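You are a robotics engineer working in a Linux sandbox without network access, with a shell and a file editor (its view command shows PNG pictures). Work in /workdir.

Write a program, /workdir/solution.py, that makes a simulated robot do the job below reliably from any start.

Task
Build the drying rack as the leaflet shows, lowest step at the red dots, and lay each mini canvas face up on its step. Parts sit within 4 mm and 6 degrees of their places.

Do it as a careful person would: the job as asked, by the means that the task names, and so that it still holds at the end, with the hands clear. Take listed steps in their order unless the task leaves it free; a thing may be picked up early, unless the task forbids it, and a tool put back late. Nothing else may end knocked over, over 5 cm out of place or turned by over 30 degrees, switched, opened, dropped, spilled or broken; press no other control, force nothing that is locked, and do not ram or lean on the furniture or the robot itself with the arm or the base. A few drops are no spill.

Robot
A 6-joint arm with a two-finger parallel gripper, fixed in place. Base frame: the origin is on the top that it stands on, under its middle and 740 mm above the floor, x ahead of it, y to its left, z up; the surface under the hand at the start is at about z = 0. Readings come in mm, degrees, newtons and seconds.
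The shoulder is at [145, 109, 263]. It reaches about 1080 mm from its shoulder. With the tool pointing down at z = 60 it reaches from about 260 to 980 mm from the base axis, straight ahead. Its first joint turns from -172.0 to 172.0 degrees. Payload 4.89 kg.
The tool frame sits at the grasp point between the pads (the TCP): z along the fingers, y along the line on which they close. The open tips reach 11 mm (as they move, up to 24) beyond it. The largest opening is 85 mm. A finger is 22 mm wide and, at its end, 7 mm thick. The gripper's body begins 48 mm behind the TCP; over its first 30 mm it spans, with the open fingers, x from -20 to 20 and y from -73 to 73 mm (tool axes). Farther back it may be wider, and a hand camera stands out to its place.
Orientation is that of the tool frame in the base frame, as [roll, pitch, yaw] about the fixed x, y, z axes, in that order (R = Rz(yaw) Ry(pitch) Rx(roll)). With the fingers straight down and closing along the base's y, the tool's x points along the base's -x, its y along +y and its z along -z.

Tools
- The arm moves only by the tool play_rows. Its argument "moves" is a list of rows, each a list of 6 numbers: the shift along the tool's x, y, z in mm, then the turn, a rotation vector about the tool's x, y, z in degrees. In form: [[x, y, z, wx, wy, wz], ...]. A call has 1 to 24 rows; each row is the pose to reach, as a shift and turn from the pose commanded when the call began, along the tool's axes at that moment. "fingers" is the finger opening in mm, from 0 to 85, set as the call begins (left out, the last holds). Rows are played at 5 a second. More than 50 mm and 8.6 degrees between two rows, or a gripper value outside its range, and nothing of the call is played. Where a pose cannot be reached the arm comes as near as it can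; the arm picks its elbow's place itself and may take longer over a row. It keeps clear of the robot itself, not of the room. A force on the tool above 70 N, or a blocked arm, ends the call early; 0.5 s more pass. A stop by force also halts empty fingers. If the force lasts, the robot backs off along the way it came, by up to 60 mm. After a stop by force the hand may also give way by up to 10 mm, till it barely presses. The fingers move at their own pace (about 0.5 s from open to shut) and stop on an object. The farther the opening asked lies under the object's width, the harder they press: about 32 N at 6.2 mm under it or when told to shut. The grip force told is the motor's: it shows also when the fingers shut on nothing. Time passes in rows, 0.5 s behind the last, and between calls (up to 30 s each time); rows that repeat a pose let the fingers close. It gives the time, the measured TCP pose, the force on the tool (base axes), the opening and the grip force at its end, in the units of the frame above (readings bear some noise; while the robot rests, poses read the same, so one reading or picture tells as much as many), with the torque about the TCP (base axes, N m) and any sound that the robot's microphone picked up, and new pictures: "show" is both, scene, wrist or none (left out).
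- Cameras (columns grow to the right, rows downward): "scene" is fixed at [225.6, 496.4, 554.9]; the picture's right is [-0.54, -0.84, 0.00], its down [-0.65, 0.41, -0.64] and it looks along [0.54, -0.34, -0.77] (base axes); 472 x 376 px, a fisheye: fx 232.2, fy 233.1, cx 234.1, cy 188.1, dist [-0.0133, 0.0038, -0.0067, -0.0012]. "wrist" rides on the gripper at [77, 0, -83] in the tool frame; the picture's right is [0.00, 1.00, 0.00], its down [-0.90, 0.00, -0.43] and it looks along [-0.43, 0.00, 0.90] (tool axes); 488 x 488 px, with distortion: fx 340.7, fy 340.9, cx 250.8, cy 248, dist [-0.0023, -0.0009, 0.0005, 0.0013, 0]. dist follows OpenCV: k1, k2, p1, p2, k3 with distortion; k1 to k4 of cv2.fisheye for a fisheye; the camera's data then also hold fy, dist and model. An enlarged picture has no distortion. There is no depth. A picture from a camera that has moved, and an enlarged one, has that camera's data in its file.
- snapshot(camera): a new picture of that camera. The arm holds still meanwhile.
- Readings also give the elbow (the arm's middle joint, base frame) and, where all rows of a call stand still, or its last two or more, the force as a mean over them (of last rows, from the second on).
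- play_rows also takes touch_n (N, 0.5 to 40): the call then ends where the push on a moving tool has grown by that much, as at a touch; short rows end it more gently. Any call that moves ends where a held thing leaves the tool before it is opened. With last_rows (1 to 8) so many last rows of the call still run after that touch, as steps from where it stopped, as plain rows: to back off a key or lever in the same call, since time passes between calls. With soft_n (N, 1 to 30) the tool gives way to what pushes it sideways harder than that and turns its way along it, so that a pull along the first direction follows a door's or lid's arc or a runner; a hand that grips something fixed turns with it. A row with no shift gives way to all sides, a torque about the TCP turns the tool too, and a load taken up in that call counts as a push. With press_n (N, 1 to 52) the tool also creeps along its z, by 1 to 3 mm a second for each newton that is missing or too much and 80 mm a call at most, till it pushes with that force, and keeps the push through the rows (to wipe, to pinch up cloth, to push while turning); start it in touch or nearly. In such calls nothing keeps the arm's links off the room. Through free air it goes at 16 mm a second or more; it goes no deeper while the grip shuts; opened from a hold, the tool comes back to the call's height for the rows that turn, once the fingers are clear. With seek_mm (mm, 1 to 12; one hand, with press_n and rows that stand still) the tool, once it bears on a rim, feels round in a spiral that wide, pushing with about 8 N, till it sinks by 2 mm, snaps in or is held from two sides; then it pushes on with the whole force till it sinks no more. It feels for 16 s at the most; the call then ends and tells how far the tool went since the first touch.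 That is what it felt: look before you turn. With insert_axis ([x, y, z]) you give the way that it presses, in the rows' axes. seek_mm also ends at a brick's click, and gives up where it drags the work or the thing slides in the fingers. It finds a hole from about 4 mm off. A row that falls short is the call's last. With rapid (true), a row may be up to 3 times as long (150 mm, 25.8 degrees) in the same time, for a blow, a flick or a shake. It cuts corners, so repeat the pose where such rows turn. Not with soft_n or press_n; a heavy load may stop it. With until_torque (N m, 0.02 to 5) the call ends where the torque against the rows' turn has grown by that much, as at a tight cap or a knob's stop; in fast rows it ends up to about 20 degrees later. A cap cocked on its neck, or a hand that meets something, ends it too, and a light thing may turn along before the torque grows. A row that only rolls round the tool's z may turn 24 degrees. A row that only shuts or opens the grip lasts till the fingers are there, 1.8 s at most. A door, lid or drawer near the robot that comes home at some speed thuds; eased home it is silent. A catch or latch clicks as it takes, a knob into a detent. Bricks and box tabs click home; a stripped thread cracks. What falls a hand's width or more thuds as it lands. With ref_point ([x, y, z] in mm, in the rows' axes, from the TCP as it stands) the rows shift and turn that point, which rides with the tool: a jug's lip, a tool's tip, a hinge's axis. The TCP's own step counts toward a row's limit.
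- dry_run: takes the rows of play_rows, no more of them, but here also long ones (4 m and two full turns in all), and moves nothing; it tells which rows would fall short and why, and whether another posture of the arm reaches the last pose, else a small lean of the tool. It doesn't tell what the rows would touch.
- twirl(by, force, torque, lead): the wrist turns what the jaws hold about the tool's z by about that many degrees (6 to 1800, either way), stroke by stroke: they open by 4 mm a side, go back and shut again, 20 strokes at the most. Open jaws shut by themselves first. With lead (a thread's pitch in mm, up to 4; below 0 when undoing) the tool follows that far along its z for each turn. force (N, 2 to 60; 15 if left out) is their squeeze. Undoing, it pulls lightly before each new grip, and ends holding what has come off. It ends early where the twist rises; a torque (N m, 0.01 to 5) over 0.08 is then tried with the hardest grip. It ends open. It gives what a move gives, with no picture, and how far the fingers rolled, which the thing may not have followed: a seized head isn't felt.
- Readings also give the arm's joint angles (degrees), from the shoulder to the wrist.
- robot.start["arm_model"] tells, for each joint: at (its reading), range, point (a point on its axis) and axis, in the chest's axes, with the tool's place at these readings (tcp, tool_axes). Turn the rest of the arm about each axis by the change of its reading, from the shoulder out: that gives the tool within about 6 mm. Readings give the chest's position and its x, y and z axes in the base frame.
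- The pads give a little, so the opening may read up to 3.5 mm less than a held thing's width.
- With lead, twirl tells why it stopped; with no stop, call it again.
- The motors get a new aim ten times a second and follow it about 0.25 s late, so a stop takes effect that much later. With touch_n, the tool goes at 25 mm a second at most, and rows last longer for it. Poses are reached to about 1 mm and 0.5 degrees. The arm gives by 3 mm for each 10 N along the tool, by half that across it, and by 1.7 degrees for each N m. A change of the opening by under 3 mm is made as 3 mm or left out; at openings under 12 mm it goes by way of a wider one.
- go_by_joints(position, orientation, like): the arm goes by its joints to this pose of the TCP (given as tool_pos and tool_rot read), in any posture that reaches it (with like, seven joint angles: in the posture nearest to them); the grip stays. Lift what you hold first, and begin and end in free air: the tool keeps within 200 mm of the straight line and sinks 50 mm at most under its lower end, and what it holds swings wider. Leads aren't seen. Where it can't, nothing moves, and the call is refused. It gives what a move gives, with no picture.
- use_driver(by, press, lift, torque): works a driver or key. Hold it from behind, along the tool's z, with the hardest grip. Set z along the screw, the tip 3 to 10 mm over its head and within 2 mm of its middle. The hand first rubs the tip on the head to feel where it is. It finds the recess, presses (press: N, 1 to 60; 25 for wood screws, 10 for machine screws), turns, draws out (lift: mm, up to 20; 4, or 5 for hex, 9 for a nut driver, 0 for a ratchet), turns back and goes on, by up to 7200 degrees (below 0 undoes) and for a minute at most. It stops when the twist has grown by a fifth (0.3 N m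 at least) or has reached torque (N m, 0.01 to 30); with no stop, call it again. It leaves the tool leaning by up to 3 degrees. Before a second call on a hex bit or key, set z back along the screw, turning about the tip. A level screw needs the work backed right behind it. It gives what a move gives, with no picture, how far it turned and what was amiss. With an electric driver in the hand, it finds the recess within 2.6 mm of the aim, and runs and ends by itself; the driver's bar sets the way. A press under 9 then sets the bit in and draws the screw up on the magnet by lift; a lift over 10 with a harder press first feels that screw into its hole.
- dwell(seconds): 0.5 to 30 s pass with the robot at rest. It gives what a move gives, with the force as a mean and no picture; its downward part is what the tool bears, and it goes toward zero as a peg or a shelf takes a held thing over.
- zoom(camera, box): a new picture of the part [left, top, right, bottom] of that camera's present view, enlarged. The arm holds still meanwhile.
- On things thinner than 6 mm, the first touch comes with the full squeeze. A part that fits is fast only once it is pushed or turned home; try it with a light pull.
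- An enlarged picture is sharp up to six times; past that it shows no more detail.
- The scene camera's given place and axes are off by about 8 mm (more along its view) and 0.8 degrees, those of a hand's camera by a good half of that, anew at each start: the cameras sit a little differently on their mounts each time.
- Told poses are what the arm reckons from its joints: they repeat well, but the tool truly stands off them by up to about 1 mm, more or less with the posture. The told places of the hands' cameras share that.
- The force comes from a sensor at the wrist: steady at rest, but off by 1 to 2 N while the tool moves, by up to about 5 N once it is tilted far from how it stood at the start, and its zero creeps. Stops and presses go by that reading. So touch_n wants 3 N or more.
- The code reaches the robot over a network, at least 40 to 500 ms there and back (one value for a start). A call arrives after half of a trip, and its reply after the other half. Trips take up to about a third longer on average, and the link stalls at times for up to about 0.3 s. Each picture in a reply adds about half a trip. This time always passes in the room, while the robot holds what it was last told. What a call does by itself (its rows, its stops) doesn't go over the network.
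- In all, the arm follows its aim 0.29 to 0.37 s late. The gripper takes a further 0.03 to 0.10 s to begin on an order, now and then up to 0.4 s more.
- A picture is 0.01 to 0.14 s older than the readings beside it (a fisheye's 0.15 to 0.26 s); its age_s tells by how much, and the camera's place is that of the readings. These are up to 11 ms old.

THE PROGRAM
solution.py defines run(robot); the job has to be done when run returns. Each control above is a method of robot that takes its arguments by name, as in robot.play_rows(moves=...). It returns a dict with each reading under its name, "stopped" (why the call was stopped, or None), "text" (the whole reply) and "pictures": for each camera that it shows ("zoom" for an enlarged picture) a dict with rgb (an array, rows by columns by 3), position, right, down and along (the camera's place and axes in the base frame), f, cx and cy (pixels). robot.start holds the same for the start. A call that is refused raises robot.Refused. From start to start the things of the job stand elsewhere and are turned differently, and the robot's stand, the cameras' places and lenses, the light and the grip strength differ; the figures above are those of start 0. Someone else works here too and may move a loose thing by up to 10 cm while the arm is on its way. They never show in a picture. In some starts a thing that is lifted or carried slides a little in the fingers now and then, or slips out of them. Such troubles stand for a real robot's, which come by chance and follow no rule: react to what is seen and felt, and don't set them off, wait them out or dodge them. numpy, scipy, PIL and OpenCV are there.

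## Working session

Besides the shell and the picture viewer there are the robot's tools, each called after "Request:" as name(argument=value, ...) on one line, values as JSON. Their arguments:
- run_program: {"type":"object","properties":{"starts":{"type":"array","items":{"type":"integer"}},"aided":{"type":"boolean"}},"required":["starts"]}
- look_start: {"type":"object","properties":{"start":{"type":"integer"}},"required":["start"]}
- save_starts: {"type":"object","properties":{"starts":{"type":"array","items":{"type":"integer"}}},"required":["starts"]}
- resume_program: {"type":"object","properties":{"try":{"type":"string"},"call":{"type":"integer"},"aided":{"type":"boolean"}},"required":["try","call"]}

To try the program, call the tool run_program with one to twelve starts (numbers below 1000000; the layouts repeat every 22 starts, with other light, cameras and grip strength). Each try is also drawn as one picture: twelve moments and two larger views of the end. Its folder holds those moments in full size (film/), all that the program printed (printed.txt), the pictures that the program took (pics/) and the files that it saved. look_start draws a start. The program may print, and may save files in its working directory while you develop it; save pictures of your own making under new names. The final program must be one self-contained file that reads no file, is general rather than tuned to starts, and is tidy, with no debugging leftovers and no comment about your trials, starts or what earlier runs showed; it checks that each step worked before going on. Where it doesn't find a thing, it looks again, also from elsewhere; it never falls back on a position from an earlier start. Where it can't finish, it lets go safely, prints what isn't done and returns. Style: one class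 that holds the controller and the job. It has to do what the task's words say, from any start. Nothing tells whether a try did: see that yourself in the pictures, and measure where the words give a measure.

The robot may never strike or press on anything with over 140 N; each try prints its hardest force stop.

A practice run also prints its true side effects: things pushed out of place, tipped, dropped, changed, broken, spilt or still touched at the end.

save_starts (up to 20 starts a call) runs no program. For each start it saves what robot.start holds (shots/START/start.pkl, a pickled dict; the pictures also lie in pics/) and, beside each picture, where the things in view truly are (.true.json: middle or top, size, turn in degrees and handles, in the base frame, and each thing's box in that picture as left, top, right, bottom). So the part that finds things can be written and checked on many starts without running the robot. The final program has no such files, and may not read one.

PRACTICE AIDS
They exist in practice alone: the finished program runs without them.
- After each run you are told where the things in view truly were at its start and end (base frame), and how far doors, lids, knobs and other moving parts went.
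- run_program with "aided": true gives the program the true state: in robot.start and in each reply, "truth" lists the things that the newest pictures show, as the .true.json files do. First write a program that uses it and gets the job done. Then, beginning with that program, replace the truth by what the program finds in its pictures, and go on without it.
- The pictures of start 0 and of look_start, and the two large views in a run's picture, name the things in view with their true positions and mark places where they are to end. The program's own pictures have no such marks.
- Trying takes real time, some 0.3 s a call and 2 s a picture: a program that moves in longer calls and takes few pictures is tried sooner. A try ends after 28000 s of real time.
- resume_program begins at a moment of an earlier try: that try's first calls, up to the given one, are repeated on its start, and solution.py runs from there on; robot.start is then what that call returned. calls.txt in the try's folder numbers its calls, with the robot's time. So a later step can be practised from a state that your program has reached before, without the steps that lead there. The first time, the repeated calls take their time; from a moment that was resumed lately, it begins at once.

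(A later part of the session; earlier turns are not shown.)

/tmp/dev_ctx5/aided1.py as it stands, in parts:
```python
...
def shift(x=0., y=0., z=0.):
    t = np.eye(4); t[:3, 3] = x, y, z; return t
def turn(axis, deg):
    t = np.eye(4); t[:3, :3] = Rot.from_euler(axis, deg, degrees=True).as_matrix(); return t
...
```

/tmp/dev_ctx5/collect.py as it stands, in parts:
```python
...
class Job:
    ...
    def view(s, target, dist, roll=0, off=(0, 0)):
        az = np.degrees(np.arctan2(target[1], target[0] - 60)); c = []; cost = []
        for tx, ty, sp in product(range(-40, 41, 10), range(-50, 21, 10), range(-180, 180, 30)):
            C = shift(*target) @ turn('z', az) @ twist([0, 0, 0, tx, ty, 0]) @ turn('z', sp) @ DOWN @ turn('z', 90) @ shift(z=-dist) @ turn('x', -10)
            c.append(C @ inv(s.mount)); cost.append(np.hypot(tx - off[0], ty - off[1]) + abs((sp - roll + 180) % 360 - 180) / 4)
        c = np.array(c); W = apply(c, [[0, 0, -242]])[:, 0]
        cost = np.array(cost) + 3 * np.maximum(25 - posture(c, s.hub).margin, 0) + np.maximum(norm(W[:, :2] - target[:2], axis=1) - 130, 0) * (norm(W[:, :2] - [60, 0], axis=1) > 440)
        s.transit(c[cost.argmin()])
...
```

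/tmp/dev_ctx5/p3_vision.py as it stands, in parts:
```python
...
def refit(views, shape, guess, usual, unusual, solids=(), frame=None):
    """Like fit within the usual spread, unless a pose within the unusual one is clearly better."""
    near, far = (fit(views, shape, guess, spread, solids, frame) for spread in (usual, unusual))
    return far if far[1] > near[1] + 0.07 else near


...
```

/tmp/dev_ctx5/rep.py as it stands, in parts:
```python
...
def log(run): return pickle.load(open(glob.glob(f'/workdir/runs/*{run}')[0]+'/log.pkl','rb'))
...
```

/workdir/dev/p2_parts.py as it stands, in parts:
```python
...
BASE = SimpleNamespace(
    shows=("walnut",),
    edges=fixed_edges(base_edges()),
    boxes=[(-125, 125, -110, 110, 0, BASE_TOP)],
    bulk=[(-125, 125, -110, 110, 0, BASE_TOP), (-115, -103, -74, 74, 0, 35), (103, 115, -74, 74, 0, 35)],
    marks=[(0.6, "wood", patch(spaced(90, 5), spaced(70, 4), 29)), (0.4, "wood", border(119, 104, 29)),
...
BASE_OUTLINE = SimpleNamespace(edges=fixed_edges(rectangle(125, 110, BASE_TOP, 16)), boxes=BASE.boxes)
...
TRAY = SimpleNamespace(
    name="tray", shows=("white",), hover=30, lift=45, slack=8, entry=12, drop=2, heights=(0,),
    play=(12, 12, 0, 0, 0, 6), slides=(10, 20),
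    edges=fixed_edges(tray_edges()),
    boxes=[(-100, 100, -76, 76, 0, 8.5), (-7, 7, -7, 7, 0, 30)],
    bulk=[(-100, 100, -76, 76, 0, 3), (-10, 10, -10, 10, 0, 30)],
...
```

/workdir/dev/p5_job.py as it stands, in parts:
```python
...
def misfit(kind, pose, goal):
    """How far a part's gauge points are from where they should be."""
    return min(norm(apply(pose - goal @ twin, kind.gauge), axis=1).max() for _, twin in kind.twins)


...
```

View /tmp/a.png

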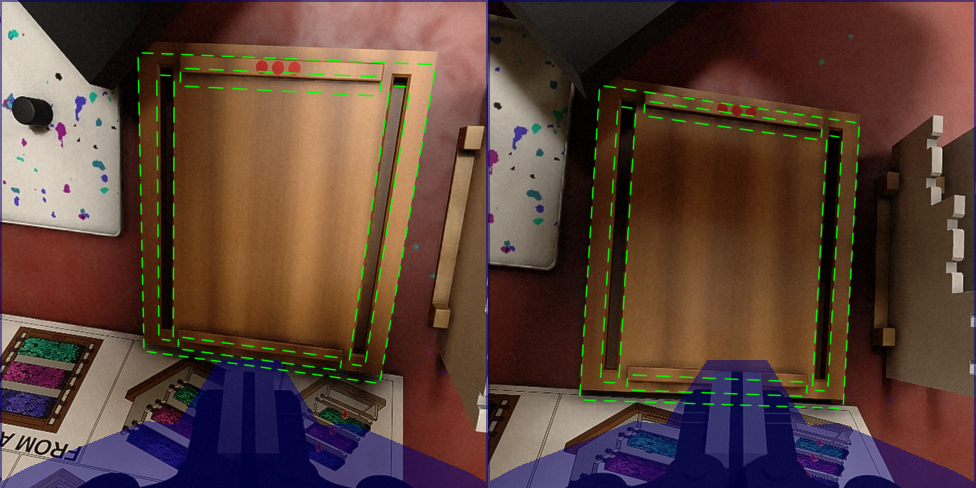

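```bash
cd /workdir; cat > dev/t_base.py <<'E'
exec(open('/workdir/dev/lib2.py').read())
rng=np.random.default_rng(int(sys.argv[1])); res=[]
for run in sys.argv[2:]:
    L=log(run)
    idx=[i for i,e in enumerate(L) if e['f']=='fit' and tuple(e['spread'])==(4,4,0,0,0,1.5) and e['kind']=='other']
    for i in idx[::3]:
        e=L[i]; vs=[view(L,n) for n in e['views']]
        t=[t for v in vs for t in v.e['truth'] if t[0]=='oak base']
        if not t: continue
        T=shift(*t[0][1][:2],e['pose'][2,3])@turn('z',t[0][2]+90)
        T[:3,:3]=e['pose'][:3,:3]
        row=[]
        for d in ((0,0,0),(rng.choice([-1,1])*rng.uniform(5,12),0,0),(0,rng.choice([-1,1])*rng.uniform(5,12),0),(*rng.uniform(-12,12,2),rng.uniform(-3,3))):
            g=T@shift(d[0],d[1])@turn('z',d[2]); out=[]
            for shape in (BASE_OUTLINE,BASE):
                p,q=refit(vs,shape,g,(4,4,0,0,0,1.5),(15,15,0,0,0,4),e['solids'])
                out+= [misfit(TRAY,p,T),q]
            row.append(out)
        res.append(row)
        if np.array(row)[:,::2].max()>1.6: print(run,i,np.array(row).round(2).tolist())
res=np.array(res); print(len(res),'bad outline',(res[...,0]>1.6).sum(0),'bad rich',(res[...,2]>1.6).sum(0),'q',np.percentile(res[:,0,1],[0,5,50])*100,np.percentile(res[:,0,3],[0,5,50])*100)
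E
(python3 dev/t_base.py 0 042_start105 042_start84 042_start85 042_start88 042_start89 041_start72 041_start75 041_start77 > /tmp/h1.txt & python3 dev/t_base.py 1 042_start127 042_start90 042_start91 041_start78 041_start80 041_start81 040_start71 > /tmp/h2.txt; wait); cut -c1-200 /tmp/h1.txt /tmp/h2.txt
```

```text
042_start105 296 [[0.66, 0.63, 0.73, 0.53], [0.66, 0.63, 0.74, 0.53], [0.67, 0.63, 8.3, 0.47], [0.67, 0.63, 0.74, 0.53]]
042_start105 434 [[0.61, 0.59, 0.54, 0.51], [0.64, 0.59, 0.57, 0.51], [0.62, 0.59, 12.08, 0.48], [0.62, 0.59, 0.55, 0.51]]
042_start105 572 [[0.54, 0.64, 0.56, 0.52], [0.54, 0.64, 0.56, 0.52], [0.54, 0.64, 3.95, 0.51], [0.55, 0.64, 0.56, 0.52]]
042_start84 717 [[0.17, 0.66, 0.22, 0.58], [9.33, 0.59, 9.45, 0.55], [0.17, 0.66, 0.23, 0.58], [0.18, 0.66, 9.64, 0.54]]
042_start85 702 [[0.69, 0.63, 0.7, 0.53], [0.7, 0.63, 0.71, 0.53], [0.7, 0.63, 8.24, 0.5], [0.73, 0.63, 0.72, 0.53]]
042_start85 860 [[0.66, 0.61, 0.7, 0.52], [0.67, 0.61, 0.72, 0.52], [0.66, 0.61, 11.37, 0.46], [0.66, 0.61, 4.83, 0.5]]
042_start88 459 [[0.13, 0.7, 0.17, 0.54], [0.14, 0.7, 0.17, 0.54], [3.06, 0.63, 9.88, 0.51], [0.13, 0.69, 0.17, 0.54]]
042_start88 565 [[0.29, 0.69, 0.27, 0.55], [0.29, 0.69, 0.27, 0.55], [0.28, 0.69, 11.54, 0.49], [0.3, 0.69, 0.26, 0.55]]
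042_start88 715 [[0.13, 0.66, 0.19, 0.53], [0.13, 0.66, 0.19, 0.53], [0.14, 0.66, 0.19, 0.53], [0.14, 0.66, 2.7, 0.46]]
041_start72 566 [[0.37, 0.61, 0.39, 0.52], [0.38, 0.6, 0.37, 0.52], [0.36, 0.61, 14.44, 0.46], [0.38, 0.61, 0.38, 0.52]]
041_start75 322 [[0.4, 0.68, 0.56, 0.56], [0.42, 0.68, 0.58, 0.56], [0.4, 0.68, 15.2, 0.48], [0.4, 0.68, 0.56, 0.56]]
041_start77 632 [[0.96, 0.67, 1.19, 0.53], [0.97, 0.67, 14.17, 0.46], [0.97, 0.67, 1.19, 0.53], [0.97, 0.67, 1.19, 0.53]]
42 bad outline [0 1 1 0] bad rich [0 2 9 3] q [59.  59.7 67.8] [51.4 51.8 55.7]
041_start78 330 [[1.34, 0.62, 1.16, 0.5], [1.35, 0.62, 1.21, 0.5], [1.37, 0.62, 5.26, 0.49], [1.43, 0.62, 1.17, 0.5]]
041_start78 468 [[1.12, 0.6, 0.95, 0.49], [1.14, 0.6, 0.97, 0.49], [1.13, 0.6, 9.46, 0.48], [1.17, 0.6, 0.99, 0.48]]
041_start78 674 [[0.89, 0.57, 1.1, 0.46], [20.14, 0.55, 4.88, 0.51], [4.59, 0.58, 10.51, 0.45], [0.83, 0.57, 1.06, 0.46]]
041_start78 793 [[1.18, 0.61, 1.22, 0.52], [1.2, 0.61, 1.24, 0.52], [4.53, 0.61, 4.61, 0.54], [1.19, 0.61, 10.57, 0.46]]
041_start80 322 [[0.82, 0.68, 0.97, 0.55], [0.83, 0.68, 0.97, 0.55], [0.82, 0.68, 11.74, 0.5], [0.83, 0.68, 4.92, 0.5]]
041_start80 469 [[0.87, 0.68, 0.95, 0.55], [0.87, 0.68, 0.95, 0.55], [2.9, 0.63, 0.97, 0.55], [2.87, 0.63, 2.52, 0.54]]
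041_start80 575 [[1.1, 0.68, 1.13, 0.56], [1.11, 0.68, 1.15, 0.56], [2.98, 0.62, 10.18, 0.53], [1.09, 0.68, 5.42, 0.55]]
041_start80 726 [[0.92, 0.64, 0.97, 0.58], [0.91, 0.63, 0.98, 0.57], [0.92, 0.64, 0.97, 0.57], [0.92, 0.64, 4.42, 0.52]]
040_start71 735 [[0.25, 0.56, 0.34, 0.56], [0.25, 0.56, 0.34, 0.56], [0.31, 0.56, 0.36, 0.56], [8.59, 0.47, 0.34, 0.56]]
45 bad outline [0 1 4 2] bad rich [0 1 6 5] q [55.4 57.7 69.9] [45.8 50.5 60. ]
```

```bash
cd /workdir && ls && wc -l dev/p*.py
```

```text
dev
dev_v1
mont.py
pics
runs
shots
solution.py
start0
tab.py
  211 dev/p1_geom.py
  228 dev/p2_parts.py
  195 dev/p3_vision.py
  237 dev/p4_search.py
  786 dev/p5_job.py
 1657 total
```

```bash
cd /workdir && cat dev/p5_job.py | head -420
```

```text
# ---------------------------------------------------------------- the controller and the job

ZOOM = [70, 15, 420, 365]
SURVEY = ((-68, 55), (-60, 0), (-20, 0), (20, 0), (60, 0), (72, -45))
BASE_VIEWS = ((0, 400, (0, 0), 0), (75, 400, (0, 0), 0), (-75, 400, (0, 0), 0),
              (0, 340, (20, 0), 80), (0, 340, (-20, 0), -80), (0, 340, (0, 20), 0))
TWO_SIDES, OTHER_SIDES = ((-12, -10), (12, 10)), ((20, -20), (-20, 10))
ALL_SIDES = ((-30, -10), (0, -40), (30, -10), (0, 30))
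VIEW_TURNS = np.array(list(product(range(-40, 41, 10), range(-50, 31, 10), range(-180, 180, 30))))
BETWEEN_PADS = (1, 0, 1, 0, 1, 0)
LINK_RADII = (55, 55, 55, 45, 45, 45)
HAND_MARKS = ((0, 0, 0), (0, 0, -240), (80, 0, -96))
WELL_PLACED, STILL_PLACED = 2.4, 3.4
ROUTE_HEIGHTS = (110, 150, 190, 230, 270, 320, 380, 450, 520)
MOST_TRIES, LONGEST_SLIDE, TALLEST_PART = 14, 46, 160


class Trouble(Exception):
    """Something did not go as planned."""


class NoWay(Trouble):
    """The arm has no clear way to a pose."""


class NoGrip(Trouble):
    """There is no room for the hand at a part."""


class Unseen(Trouble):
    """A part cannot be found."""


def backed(poses, distance):
    """Tool poses drawn back in the plane of the fingers, as steeply upward as it allows."""
    poses, across = np.array(poses), poses[..., :3, 1]
    poses[..., :3, 3] += distance * unit(UP - across * across[..., 2:])
    return poses


def misfit(kind, pose, goal):
    """How far a part's gauge points are from where they should be."""
    return min(norm(apply(pose - goal @ twin, kind.gauge), axis=1).max() for _, twin in kind.twins)


class Job:
    """The arm's controller and the job that it does."""

    def __init__(self, robot):
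        self.robot, self.readings = robot, {}
        self.note(robot.start)
        self.aim = self.tool
        self.hub = np.add(robot.start["chest position"], robot.start["arm_model"]["point"][0])
        self.mount = inv(self.tool) @ camera_pose(robot.start["pictures"]["wrist"])
        self.cast, self.table, self.bare, self.base = 0.0, None, None, None
        self.walls, self.things, self.shunned = [], [], []
        self.held, self.hints, self.shaken, self.doubts = None, {}, False, 0
        self.steps = leaflet_steps()
        self.random = np.random.default_rng(0)

    # ------------------------------------------------------------ moving

    def note(self, reply):
        self.readings.update(reply)
        self.tool = shift(*self.readings["tool_pos"])
        self.tool[:3, :3] = Rotation.from_euler("xyz", self.readings["tool_rot"], degrees=True).as_matrix()
        self.gap = float(np.clip(self.readings["finger_gap"], 0, 85))

    def play(self, poses, **options):
        """Moves through the poses and tells whether nothing stopped the arm."""
        start, stopped = self.aim, None
        for first in range(0, len(poses), 24):
            part = np.array(poses[first:first + 24])
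            self.note(self.robot.play_rows(moves=untwist(inv(self.aim) @ part).tolist(), **options))
            self.aim, stopped = part[-1], self.readings["stopped"]
            if stopped:
                break
        if not stopped and apart(self.aim, self.tool)[0] > 1.5:
            self.note(self.robot.play_rows(moves=[[0] * 6] * 2))
        if stopped or apart(self.aim, self.tool)[0] > 1.5 or apart(self.aim, start)[0] > 100:
            self.aim = self.tool
        if self.held and self.gap < self.held.gaps[1] - 4.5:
            lost, self.held = self.held, None
            self.hints[lost.kind.name], self.shaken = (self.tool @ lost.grip)[:3, 3], True
            raise Trouble(f"the {lost.kind.name} slipped out")
        return not stopped

    def move(self, goal, step=34.0):
        if not self.play(line(self.aim, goal, step)):
            raise Trouble(self.readings["stopped"])

    def feel(self, goal, force=5):
        """Moves slowly until something is touched and tells how far is left to go."""
        untouched = self.play(line(self.aim, goal, 1.6), touch_n=force)
        left = apart(self.tool, goal)[0]
        if untouched and left > 3:
            self.shunned.append(shift(z=40) @ goal)
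        return left

    def fingers(self, opening):
        self.play([self.aim] * 3, fingers=opening)

    def load(self):
        """Points of the held part in the tool's frame."""
        return apply(self.held.grip, self.held.kind.edges(500 * UP).mean(1)[::2])

    def clearance(self, points, skip=None):
        """How far points are from the table, the walls and the known things."""
        free = np.minimum(points[..., 2], to_things(points, self.others(skip)))
        for corner, inward in self.walls:
            free = np.minimum(free, (points[..., :2] - corner) @ inward)
        return free

    def room(self, poses, gaps=None, skip=None):
        """For tool poses, the margins to the robot itself and to everything around it: those of the hand
        as it is, with its load, or else those of the bare hand as it shuts from one gap to another."""
        load = self.load() if self.held and not gaps else np.zeros((0, 3))
        own, links = posture(poses, self.hub, load)
        centres, radii = hand_spheres(*(gaps or (self.gap, self.gap)))
        points = np.concatenate([apply(poses, np.vstack([centres, load])), links], -2)
        return np.array([own, (self.clearance(points, skip) - np.r_[radii, np.zeros(len(load)), LINK_RADII]).min(-1)])

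    def swing_room(self, poses):
        """For tool poses, the margin that the far end of a held part would keep if it swung down in the fingers."""
        if not self.held:
            return np.full(len(poses), np.inf)
        pads, down, points = tip_reach(self.gap) * UP, -self.aim[2, :3], self.load()
        middle = apply(self.held.grip, skin(self.held.kind)[0]).mean(0) - pads
        leverage = np.cross(middle, down)[1]
        swing = np.clip(np.degrees(np.arctan2(leverage, middle[::2] @ down[::2])), -90, 90) * (abs(leverage) > 4)
        far = points[np.argsort(norm(points - pads, axis=1))[-6:]] - pads
        fan = pads + np.vstack([apply(turn("y", part * swing / 3), far) for part in (1, 2, 3)])
        return self.clearance(apply(poses, fan)).min(-1)

    def shun(self, poses):
        """An extra cost for tool poses like those to which no way was found."""
        marks = apply(poses, HAND_MARKS)
        return sum(200 * np.exp(-(norm(marks - apply(pose, HAND_MARKS), axis=-1).max(-1) / 60) ** 2) for pose in self.shunned)

    def routes(self, goal):
        """Ways out, up, round and down to a pose, the short ones first. A load is drawn in before it is swung
        round, and while a part is missing all ways pass over the height that it may have."""
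        ends = np.array([self.aim, goal])
        places = np.array([about_hub(end, self.hub) for end in ends])
        least = 0
        if sum(map(self.missing, PARTS)) > bool(self.held):
            least = TALLEST_PART - (self.load() @ self.aim[2, :3]).min() if self.held else TALLEST_PART + 25
        heights = {tuple(np.maximum(places[:, 2], max(height, least))) for height in ROUTE_HEIGHTS}
        drawn_in = min(places[1, 1] - places[0, 1], 0) if self.held else 0
        outward = list(product({0, 70, 150, -80, -170, drawn_in}, (0, 70, 150, -80, -170), [0]))
        outward += [(out, last, out) for out, last in product((70, 150), (0, 70))]
        for height, out, long_way in sorted(product(heights, outward, (False, True)), key=lambda way: (
                sum(way[0]) + np.abs(np.subtract(way[1], (drawn_in, 0, 0))).sum() + 250 * way[2])):
            aside = moved_to(ends[0], places[0] + [0, out[2], 0], self.hub)
            up, over = moved_to(ends, np.c_[places[:, 0], places[:, 1] + out[:2], height], self.hub)
            legs = (line(ends[0], aside), line(aside, up), sweep(up, over, self.hub, long_way), line(over, goal))
            yield np.concatenate([leg for leg in legs if max(apart(leg[0], leg[-1])) > 1e-3] + [[goal]])

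    def reachable(self, path):
        rows = untwist(inv(self.aim) @ path[np.linspace(0, len(path) - 1, min(len(path), 24)).round().astype(int)])
        for before, turned in zip(rows[:, 3:], rows[1:, 3:]):
            if norm(turned - before) > 180:
                turned -= 360 * unit(turned)
        try:
            return "would fall short" not in self.robot.dry_run(moves=rows.tolist())["text"]
        except self.robot.Refused:
            return False

    def clear_routes(self, goal):
        """The ways to a pose that keep well clear of everything, and after them those that nearly do."""
        def margins(poses):
            return np.vstack([self.room(poses), self.swing_room(poses)])

        ends = np.array([self.aim, goal])
        at_ends, wanted = margins(ends), (15, 35 if self.held else 25, 30)

        def shortfall(path, most=wanted):
            away = norm(path[:, :3, 3] - ends[:, None, :3, 3], axis=-1)
            needed = (at_ends[..., None] - 2 + np.multiply.outer((0.05, 0.15, 0.15), away)).min(1)
            return (2, 1, 0.3) @ np.maximum(np.minimum(needed, np.c_[list(most)]) - margins(path), 0)

        tight = []
        for path in self.routes(goal):
            lack = norm(shortfall(path))
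            if lack:
                tight.append((lack + 0.2 * len(path), path))
            else:
                yield path
        for rank, (_, path) in enumerate(sorted(tight, key=itemgetter(0))[:12]):
            path = bent(np.r_[ends[:1], path], shortfall, self.random)[1:] if rank < 5 else path
            if not shortfall(path, (4, 9, -np.inf)).any():
                yield path

    def travel(self, goal):
        path = next((path for path in islice(self.clear_routes(goal), 16) if self.reachable(path)), None)
        if path is None:
            self.shunned.append(goal)
            raise NoWay("there is no clear way")
        if not self.play(path):
            raise Trouble(self.readings["stopped"])

    def raised(self, tool):
        """A tool pose raised until the load is clear even if it swings down, or as far as there is room for that."""
        heights = np.arange(0, 200, 10)
        column = twist(np.outer(heights, np.eye(6)[2])) @ tool
        margins = np.vstack([self.room(column), self.room(column, self.held.gaps)])
        within = np.minimum.accumulate((margins >= np.minimum(margins[:, :1] - 2, 10)).all(0))
        free = np.minimum(margins[1], self.swing_room(column))
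        return column[np.argmax(np.where(within, np.minimum(free, 20) - heights / 20, -np.inf))]

    def haul(self, tool):
        """Takes the load straight up, and on to above a tool pose."""
        start = self.raised(self.aim)
        if apart(start, self.aim)[0] > 1:
            self.move(start, 20)
        self.travel(self.raised(shift(z=self.held.kind.lift) @ tool))

    # ------------------------------------------------------------ looking

    def look(self, zoom=False):
        reply = self.robot.zoom(camera="wrist", box=ZOOM) if zoom else self.robot.snapshot(camera="wrist")
        self.note(reply)
        view = make_view(reply["pictures"]["zoom" if zoom else "wrist"], self.tool, self.mount, self.gap)
        view.colours = colours(view, self.cast)
        return view

    def look_at(self, target, distance, tilt, spin=0, earlier=()):
        """An enlarged view of a point, tilted and spun about as asked and not from where an earlier one was taken."""
        azimuth = about_hub(shift(*target), self.hub)[0]
        zeros = np.zeros((len(VIEW_TURNS), 5))
        cameras = (shift(*target) @ turn("z", azimuth) @ twist(np.c_[zeros[:, :3], VIEW_TURNS[:, :2], zeros[:, 0]])
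                   @ twist(np.c_[zeros, VIEW_TURNS[:, 2]]) @ DOWN @ turn("z", 90) @ shift(z=-distance) @ turn("x", -10))
        poses = cameras @ inv(self.mount)
        costs = norm(VIEW_TURNS[:, :2] - tilt, axis=1) + abs((VIEW_TURNS[:, 2] - spin + 180) % 360 - 180) / 4
        costs += 3 * np.maximum([[25], [45]] - self.room(poses), 0).sum(0)
        costs += sum(60 * ramp(norm(cameras[:, :3, 3] - view.camera[:3, 3], axis=1), 110, 30) for view in earlier)
        sight = apply(self.mount, np.outer((0.35, 0.55, 0.75), distance * UP))
        costs += np.maximum(10 - posture(poses, self.hub, sight)[0], 0)
        for _ in range(5):
            with suppress(NoWay):
                self.travel(poses[np.argmin(costs + self.shun(poses))])
                return self.look(zoom=True)
        raise NoWay("the place cannot be looked at")

    def look_round(self, target, distance, tilts=TWO_SIDES):
        views = []
        for tilt in tilts:
            views.append(self.look_at(target, distance, tilt, earlier=views))
        return views

    def survey(self, offset=0):
        """Views of the whole table from high up."""
        views = []
        for azimuth, spin in SURVEY[::1 if about_hub(self.aim, self.hub)[0] < 0 else -1]:
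            for nearer in (0, 6, 12):
                with suppress(NoWay):
                    self.travel(shift(*self.hub[:2]) @ turn("z", azimuth + offset - nearer * np.sign(azimuth))
                                @ shift(360, 0, 600) @ turn("y", 3) @ DOWN @ turn("z", spin))
                    views.append(self.look())
                    break
        if not views:
            raise NoWay("the table cannot be looked over")
        return views

    def others(self, skip):
        return [thing for thing in self.things if thing is not skip]

    def solids(self, skip=None):
        return [(thing.pose, box) for thing in self.others(skip) for box in thing.kind.boxes]

    def find_rack(self, views, offset):
        """Finds the table, the leaflet and the base, and measures the camera's place on the hand by the base."""
        self.cast = colour_cast(views)
        for view in views:
            view.colours = colours(view, self.cast)
        self.table, self.bare = table_top(views)
        self.walls = [(a, unit(b - a)[::-1] * [-1, 1]) for a, b in zip(self.table, np.roll(self.table, -1, 0))
                      if norm(b - a) > 300 and to_segment(self.hub[:2], a, b) > 300]
        self.things = [SimpleNamespace(kind=STAND, pose=np.eye(4))]
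        bases = [pose for pose, score in search(views, BASE.marks, 0, self.table, self.solids(), 1, 2) if score > 0.9]
        if not bases:
            raise Trouble("the base is not to be seen")
        base = SimpleNamespace(kind=BASE, pose=bases[0])
        self.things.append(base)
        for foot, _ in search(views, LEAFLET.marks, 0, self.table, self.solids(), 1, 3):
            sheet, _ = fit(views, LEAFLET, foot @ LEAFLET_SHEET, (25, 25, 0, 0, 0, 5), frame=foot)
            self.things.append(SimpleNamespace(kind=LEAFLET, pose=sheet))
        close = [self.look_at(apply(base.pose, [(0, aside + 3 * offset, BASE_TOP)])[0], distance, tilt, spin + 4 * offset)
                 for aside, distance, tilt, spin in BASE_VIEWS]
        rim = apply(base.pose, BASE_OUTLINE.edges(UP).mean(1))
        far = [view for view in views if sample(view.free, project(view, rim)).mean() > 0.7]
        mount, pose, agreement = calibrate(close + far, self.mount, base.pose)
        dots = [share(close, "red", apply(pose @ turn("z", spin), BASE.marks[-1][2])) for spin in (0, 180)]
        if agreement.min() < max(0.8 * agreement.mean(), 0.4) or abs(pose[2, 3]) > 3 or abs(dots[0] - dots[1]) < 0.2:
            raise Trouble("the base or its red dots cannot be made out")
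        self.mount, self.base = mount, base
        base.pose = pose @ turn("z", 180 * np.argmax(dots))
        for view in views:
            view.camera = view.tool @ mount

    def loose(self, kind):
        """The known parts of a kind that are not in their places."""
        return [thing for thing in self.things
                if thing.kind is kind and not any(step.thing is thing for step in self.steps)]

    def missing(self, kind):
        return sum(step.kind is kind and not step.thing for step in self.steps) - len(self.loose(kind))

    def forget(self, thing):
        self.things = self.others(thing)

    def mislay(self, thing):
        """Forgets a part, but for the place where to look for it first."""
        self.forget(thing)
        self.hints[thing.kind.name] = thing.pose[:3, 3]

    def candidates(self, views, kind, count):
        """Level poses and colour scores for a kind of part, best first; nothing lies high where the table was bare."""
        found = [(pose, score) for height in kind.heights
                 for pose, score in search(views, kind.marks, height, self.table, self.solids(), count)
                 if height == min(kind.heights) or not self.bare_round(pose[:3, 3])]
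        return sorted(found, key=itemgetter(1), reverse=True)

    def level_fits(self, views, kind, centre):
        """Poses and qualities of the parts of a kind that may stand near a point as they usually do;
        clear colours make up for faint edges."""
        fits = []
        for guess, score in self.candidates(views, kind, self.missing(kind) + 2):
            if score > 0.45 and norm(guess[:2, 3] - centre[:2]) < 130:
                pose, quality = fit(views, kind, guess, (12, 8, 0, 0, 0, 4), self.solids())
                fits.append((pose, quality + 0.08 * (score > 0.85) * ramp(quality, 0.5, 0.35)))
        return fits

    def adopt(self, views, kind, fits):
        """Notes as many of the good fits as parts of the kind are missing."""
        for pose, quality in sorted(fits, key=itemgetter(1), reverse=True):
            known = [apart(thing.pose, pose)[0] for thing in self.things if thing.kind is kind]
            if quality > 0.4 and self.missing(kind) > 0 and min(known, default=99) > 15:
                self.things.append(SimpleNamespace(kind=kind, pose=self.right_way(views, kind, pose)))

    def inspect(self, kind, centre):
        views = self.look_round([*centre[:2], kind.boxes[0][5] + kind.heights[0]], 340)
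        self.adopt(views, kind, self.level_fits(views, kind, centre))

    def recover(self, kind, far_views):
        """Finds a missing part, however it lies, from views that show it from afar."""
        count = self.missing(kind)
        clear = [pose for pose, score in self.candidates(far_views, kind, 1)[:1] if score > 0.85]
        for rough in clear + hunt([evidence(view, kind, self.things) for view in far_views], kind, self.table, 120)[:3]:
            centre = apply(rough, skin(kind)[0]).mean(0)
            views = self.look_round(centre, 350, ALL_SIDES)
            clues = [evidence(view, kind, self.things) for view in views]
            fits = [free_fit(views, kind, self.right_way(views, kind, guess), self.things)
                    for guess in hunt(clues, kind, self.table, 12)[:3]]
            level = [(pose, quality + 0.06) for pose, quality in self.level_fits(views, kind, centre)]
            fits = [(self.right_way(views, kind, pose), quality) for pose, quality in fits + level]
            fits = [one for one in fits if plausible(clues, kind, one[0])] or [one for one in level if one[1] > 0.56]
            self.adopt(views, kind, sorted(fits, key=itemgetter(1))[-1:])
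            if self.missing(kind) < count:
                return

    def right_way(self, views, kind, pose):
        """Of the poses in which a part has the same outline, the one that its colours speak for, or the most upright."""
        def likeness(cost, one):
            solids = [(one, box) for box in kind.boxes] + self.solids()
            return 0.01 * one[2, 2] - cost + sum(weight * share(views, colour, apply(one, points), solids, 0.15)
                                                 for weight, colour, points in kind.tells)

        return max(((cost, pose @ flip) for cost, flip in kind.flips), key=lambda way: likeness(*way))[1]

    def find(self, kind, views):
        """Inspects the likeliest places in the survey's views until no part of the kind is missing."""
        places = [pose[:3, 3] for pose, _ in self.candidates(views, kind, self.missing(kind) + 2)]
        for _ in range(3):
            if self.missing(kind) <= 0 or not places:
                return
            group = [place for place in places[:len(kind.heights) * self.missing(kind)] if norm(place - places[0]) < 200]
            centre = np.mean(group, 0) if len(group) > 2 else places[0]
            self.inspect(kind, centre)
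            places = [place for place in places if norm(place - centre) > 100]

    def nearest_loose(self, kind):
        """A part of the kind to take next; a missing one is sought where it was last seen, and then everywhere."""
        hint = self.hints.pop(kind.name, None)
        if self.missing(kind) > 0 and hint is not None:
            self.recover(kind, self.look_round([*hint[:2], 40], 450))
        if not self.loose(kind):
            views = self.survey(self.random.uniform(-6, 6))
            self.recover(kind, views)
            self.find(kind, views)
        if not self.loose(kind):
            raise Unseen(f"no {kind.name} is to be seen")
        return min(self.loose(kind), key=lambda thing: apart(thing.pose, self.base.pose)[0])

    def check_base(self, views):
        """Follows the base, with the parts on it, if it has been moved."""
        base, solids = self.base, self.solids(self.base)
        pose, quality = fit(views, BASE_OUTLINE, base.pose, (4, 4, 0, 0, 0, 1.5), solids)
        if quality < 0.4:
            pose, _ = max((fit(views, BASE, base.pose @ shift(x, y), (30, 30, 0, 0, 0, 15), solids)
                           for x, y in product((0, -60, 60), repeat=2)), key=itemgetter(1))
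            pose, quality = fit(views, BASE_OUTLINE, pose, (4, 4, 0, 0, 0, 1.5), solids)
        if quality > 0.45 and misfit(TRAY, pose, base.pose) > 1.2:
            motion = pose @ inv(base.pose)
            for thing in [base] + [step.thing for step in self.steps if step.thing]:
                thing.pose = motion @ thing.pose

    def sighting(self, step, views):
        """The pose of a step's part if the views show it at or near its place."""
        kind, solids = step.kind, self.solids()
        usual = np.minimum(kind.play, (2, 2, 0.7, 0.5, 0.4, 1))
        pose, quality = refit(views, kind, self.base.pose @ step.place, usual, kind.play, solids)
        _, colour, points = kind.marks[0]
        if quality + 0.5 * share(views, colour, apply(pose, points), solids) > 0.64:
            return self.right_way(views, kind, further_along(views, kind, pose, solids))
        return None

    def review(self, steps, tolerance=STILL_PLACED):
```

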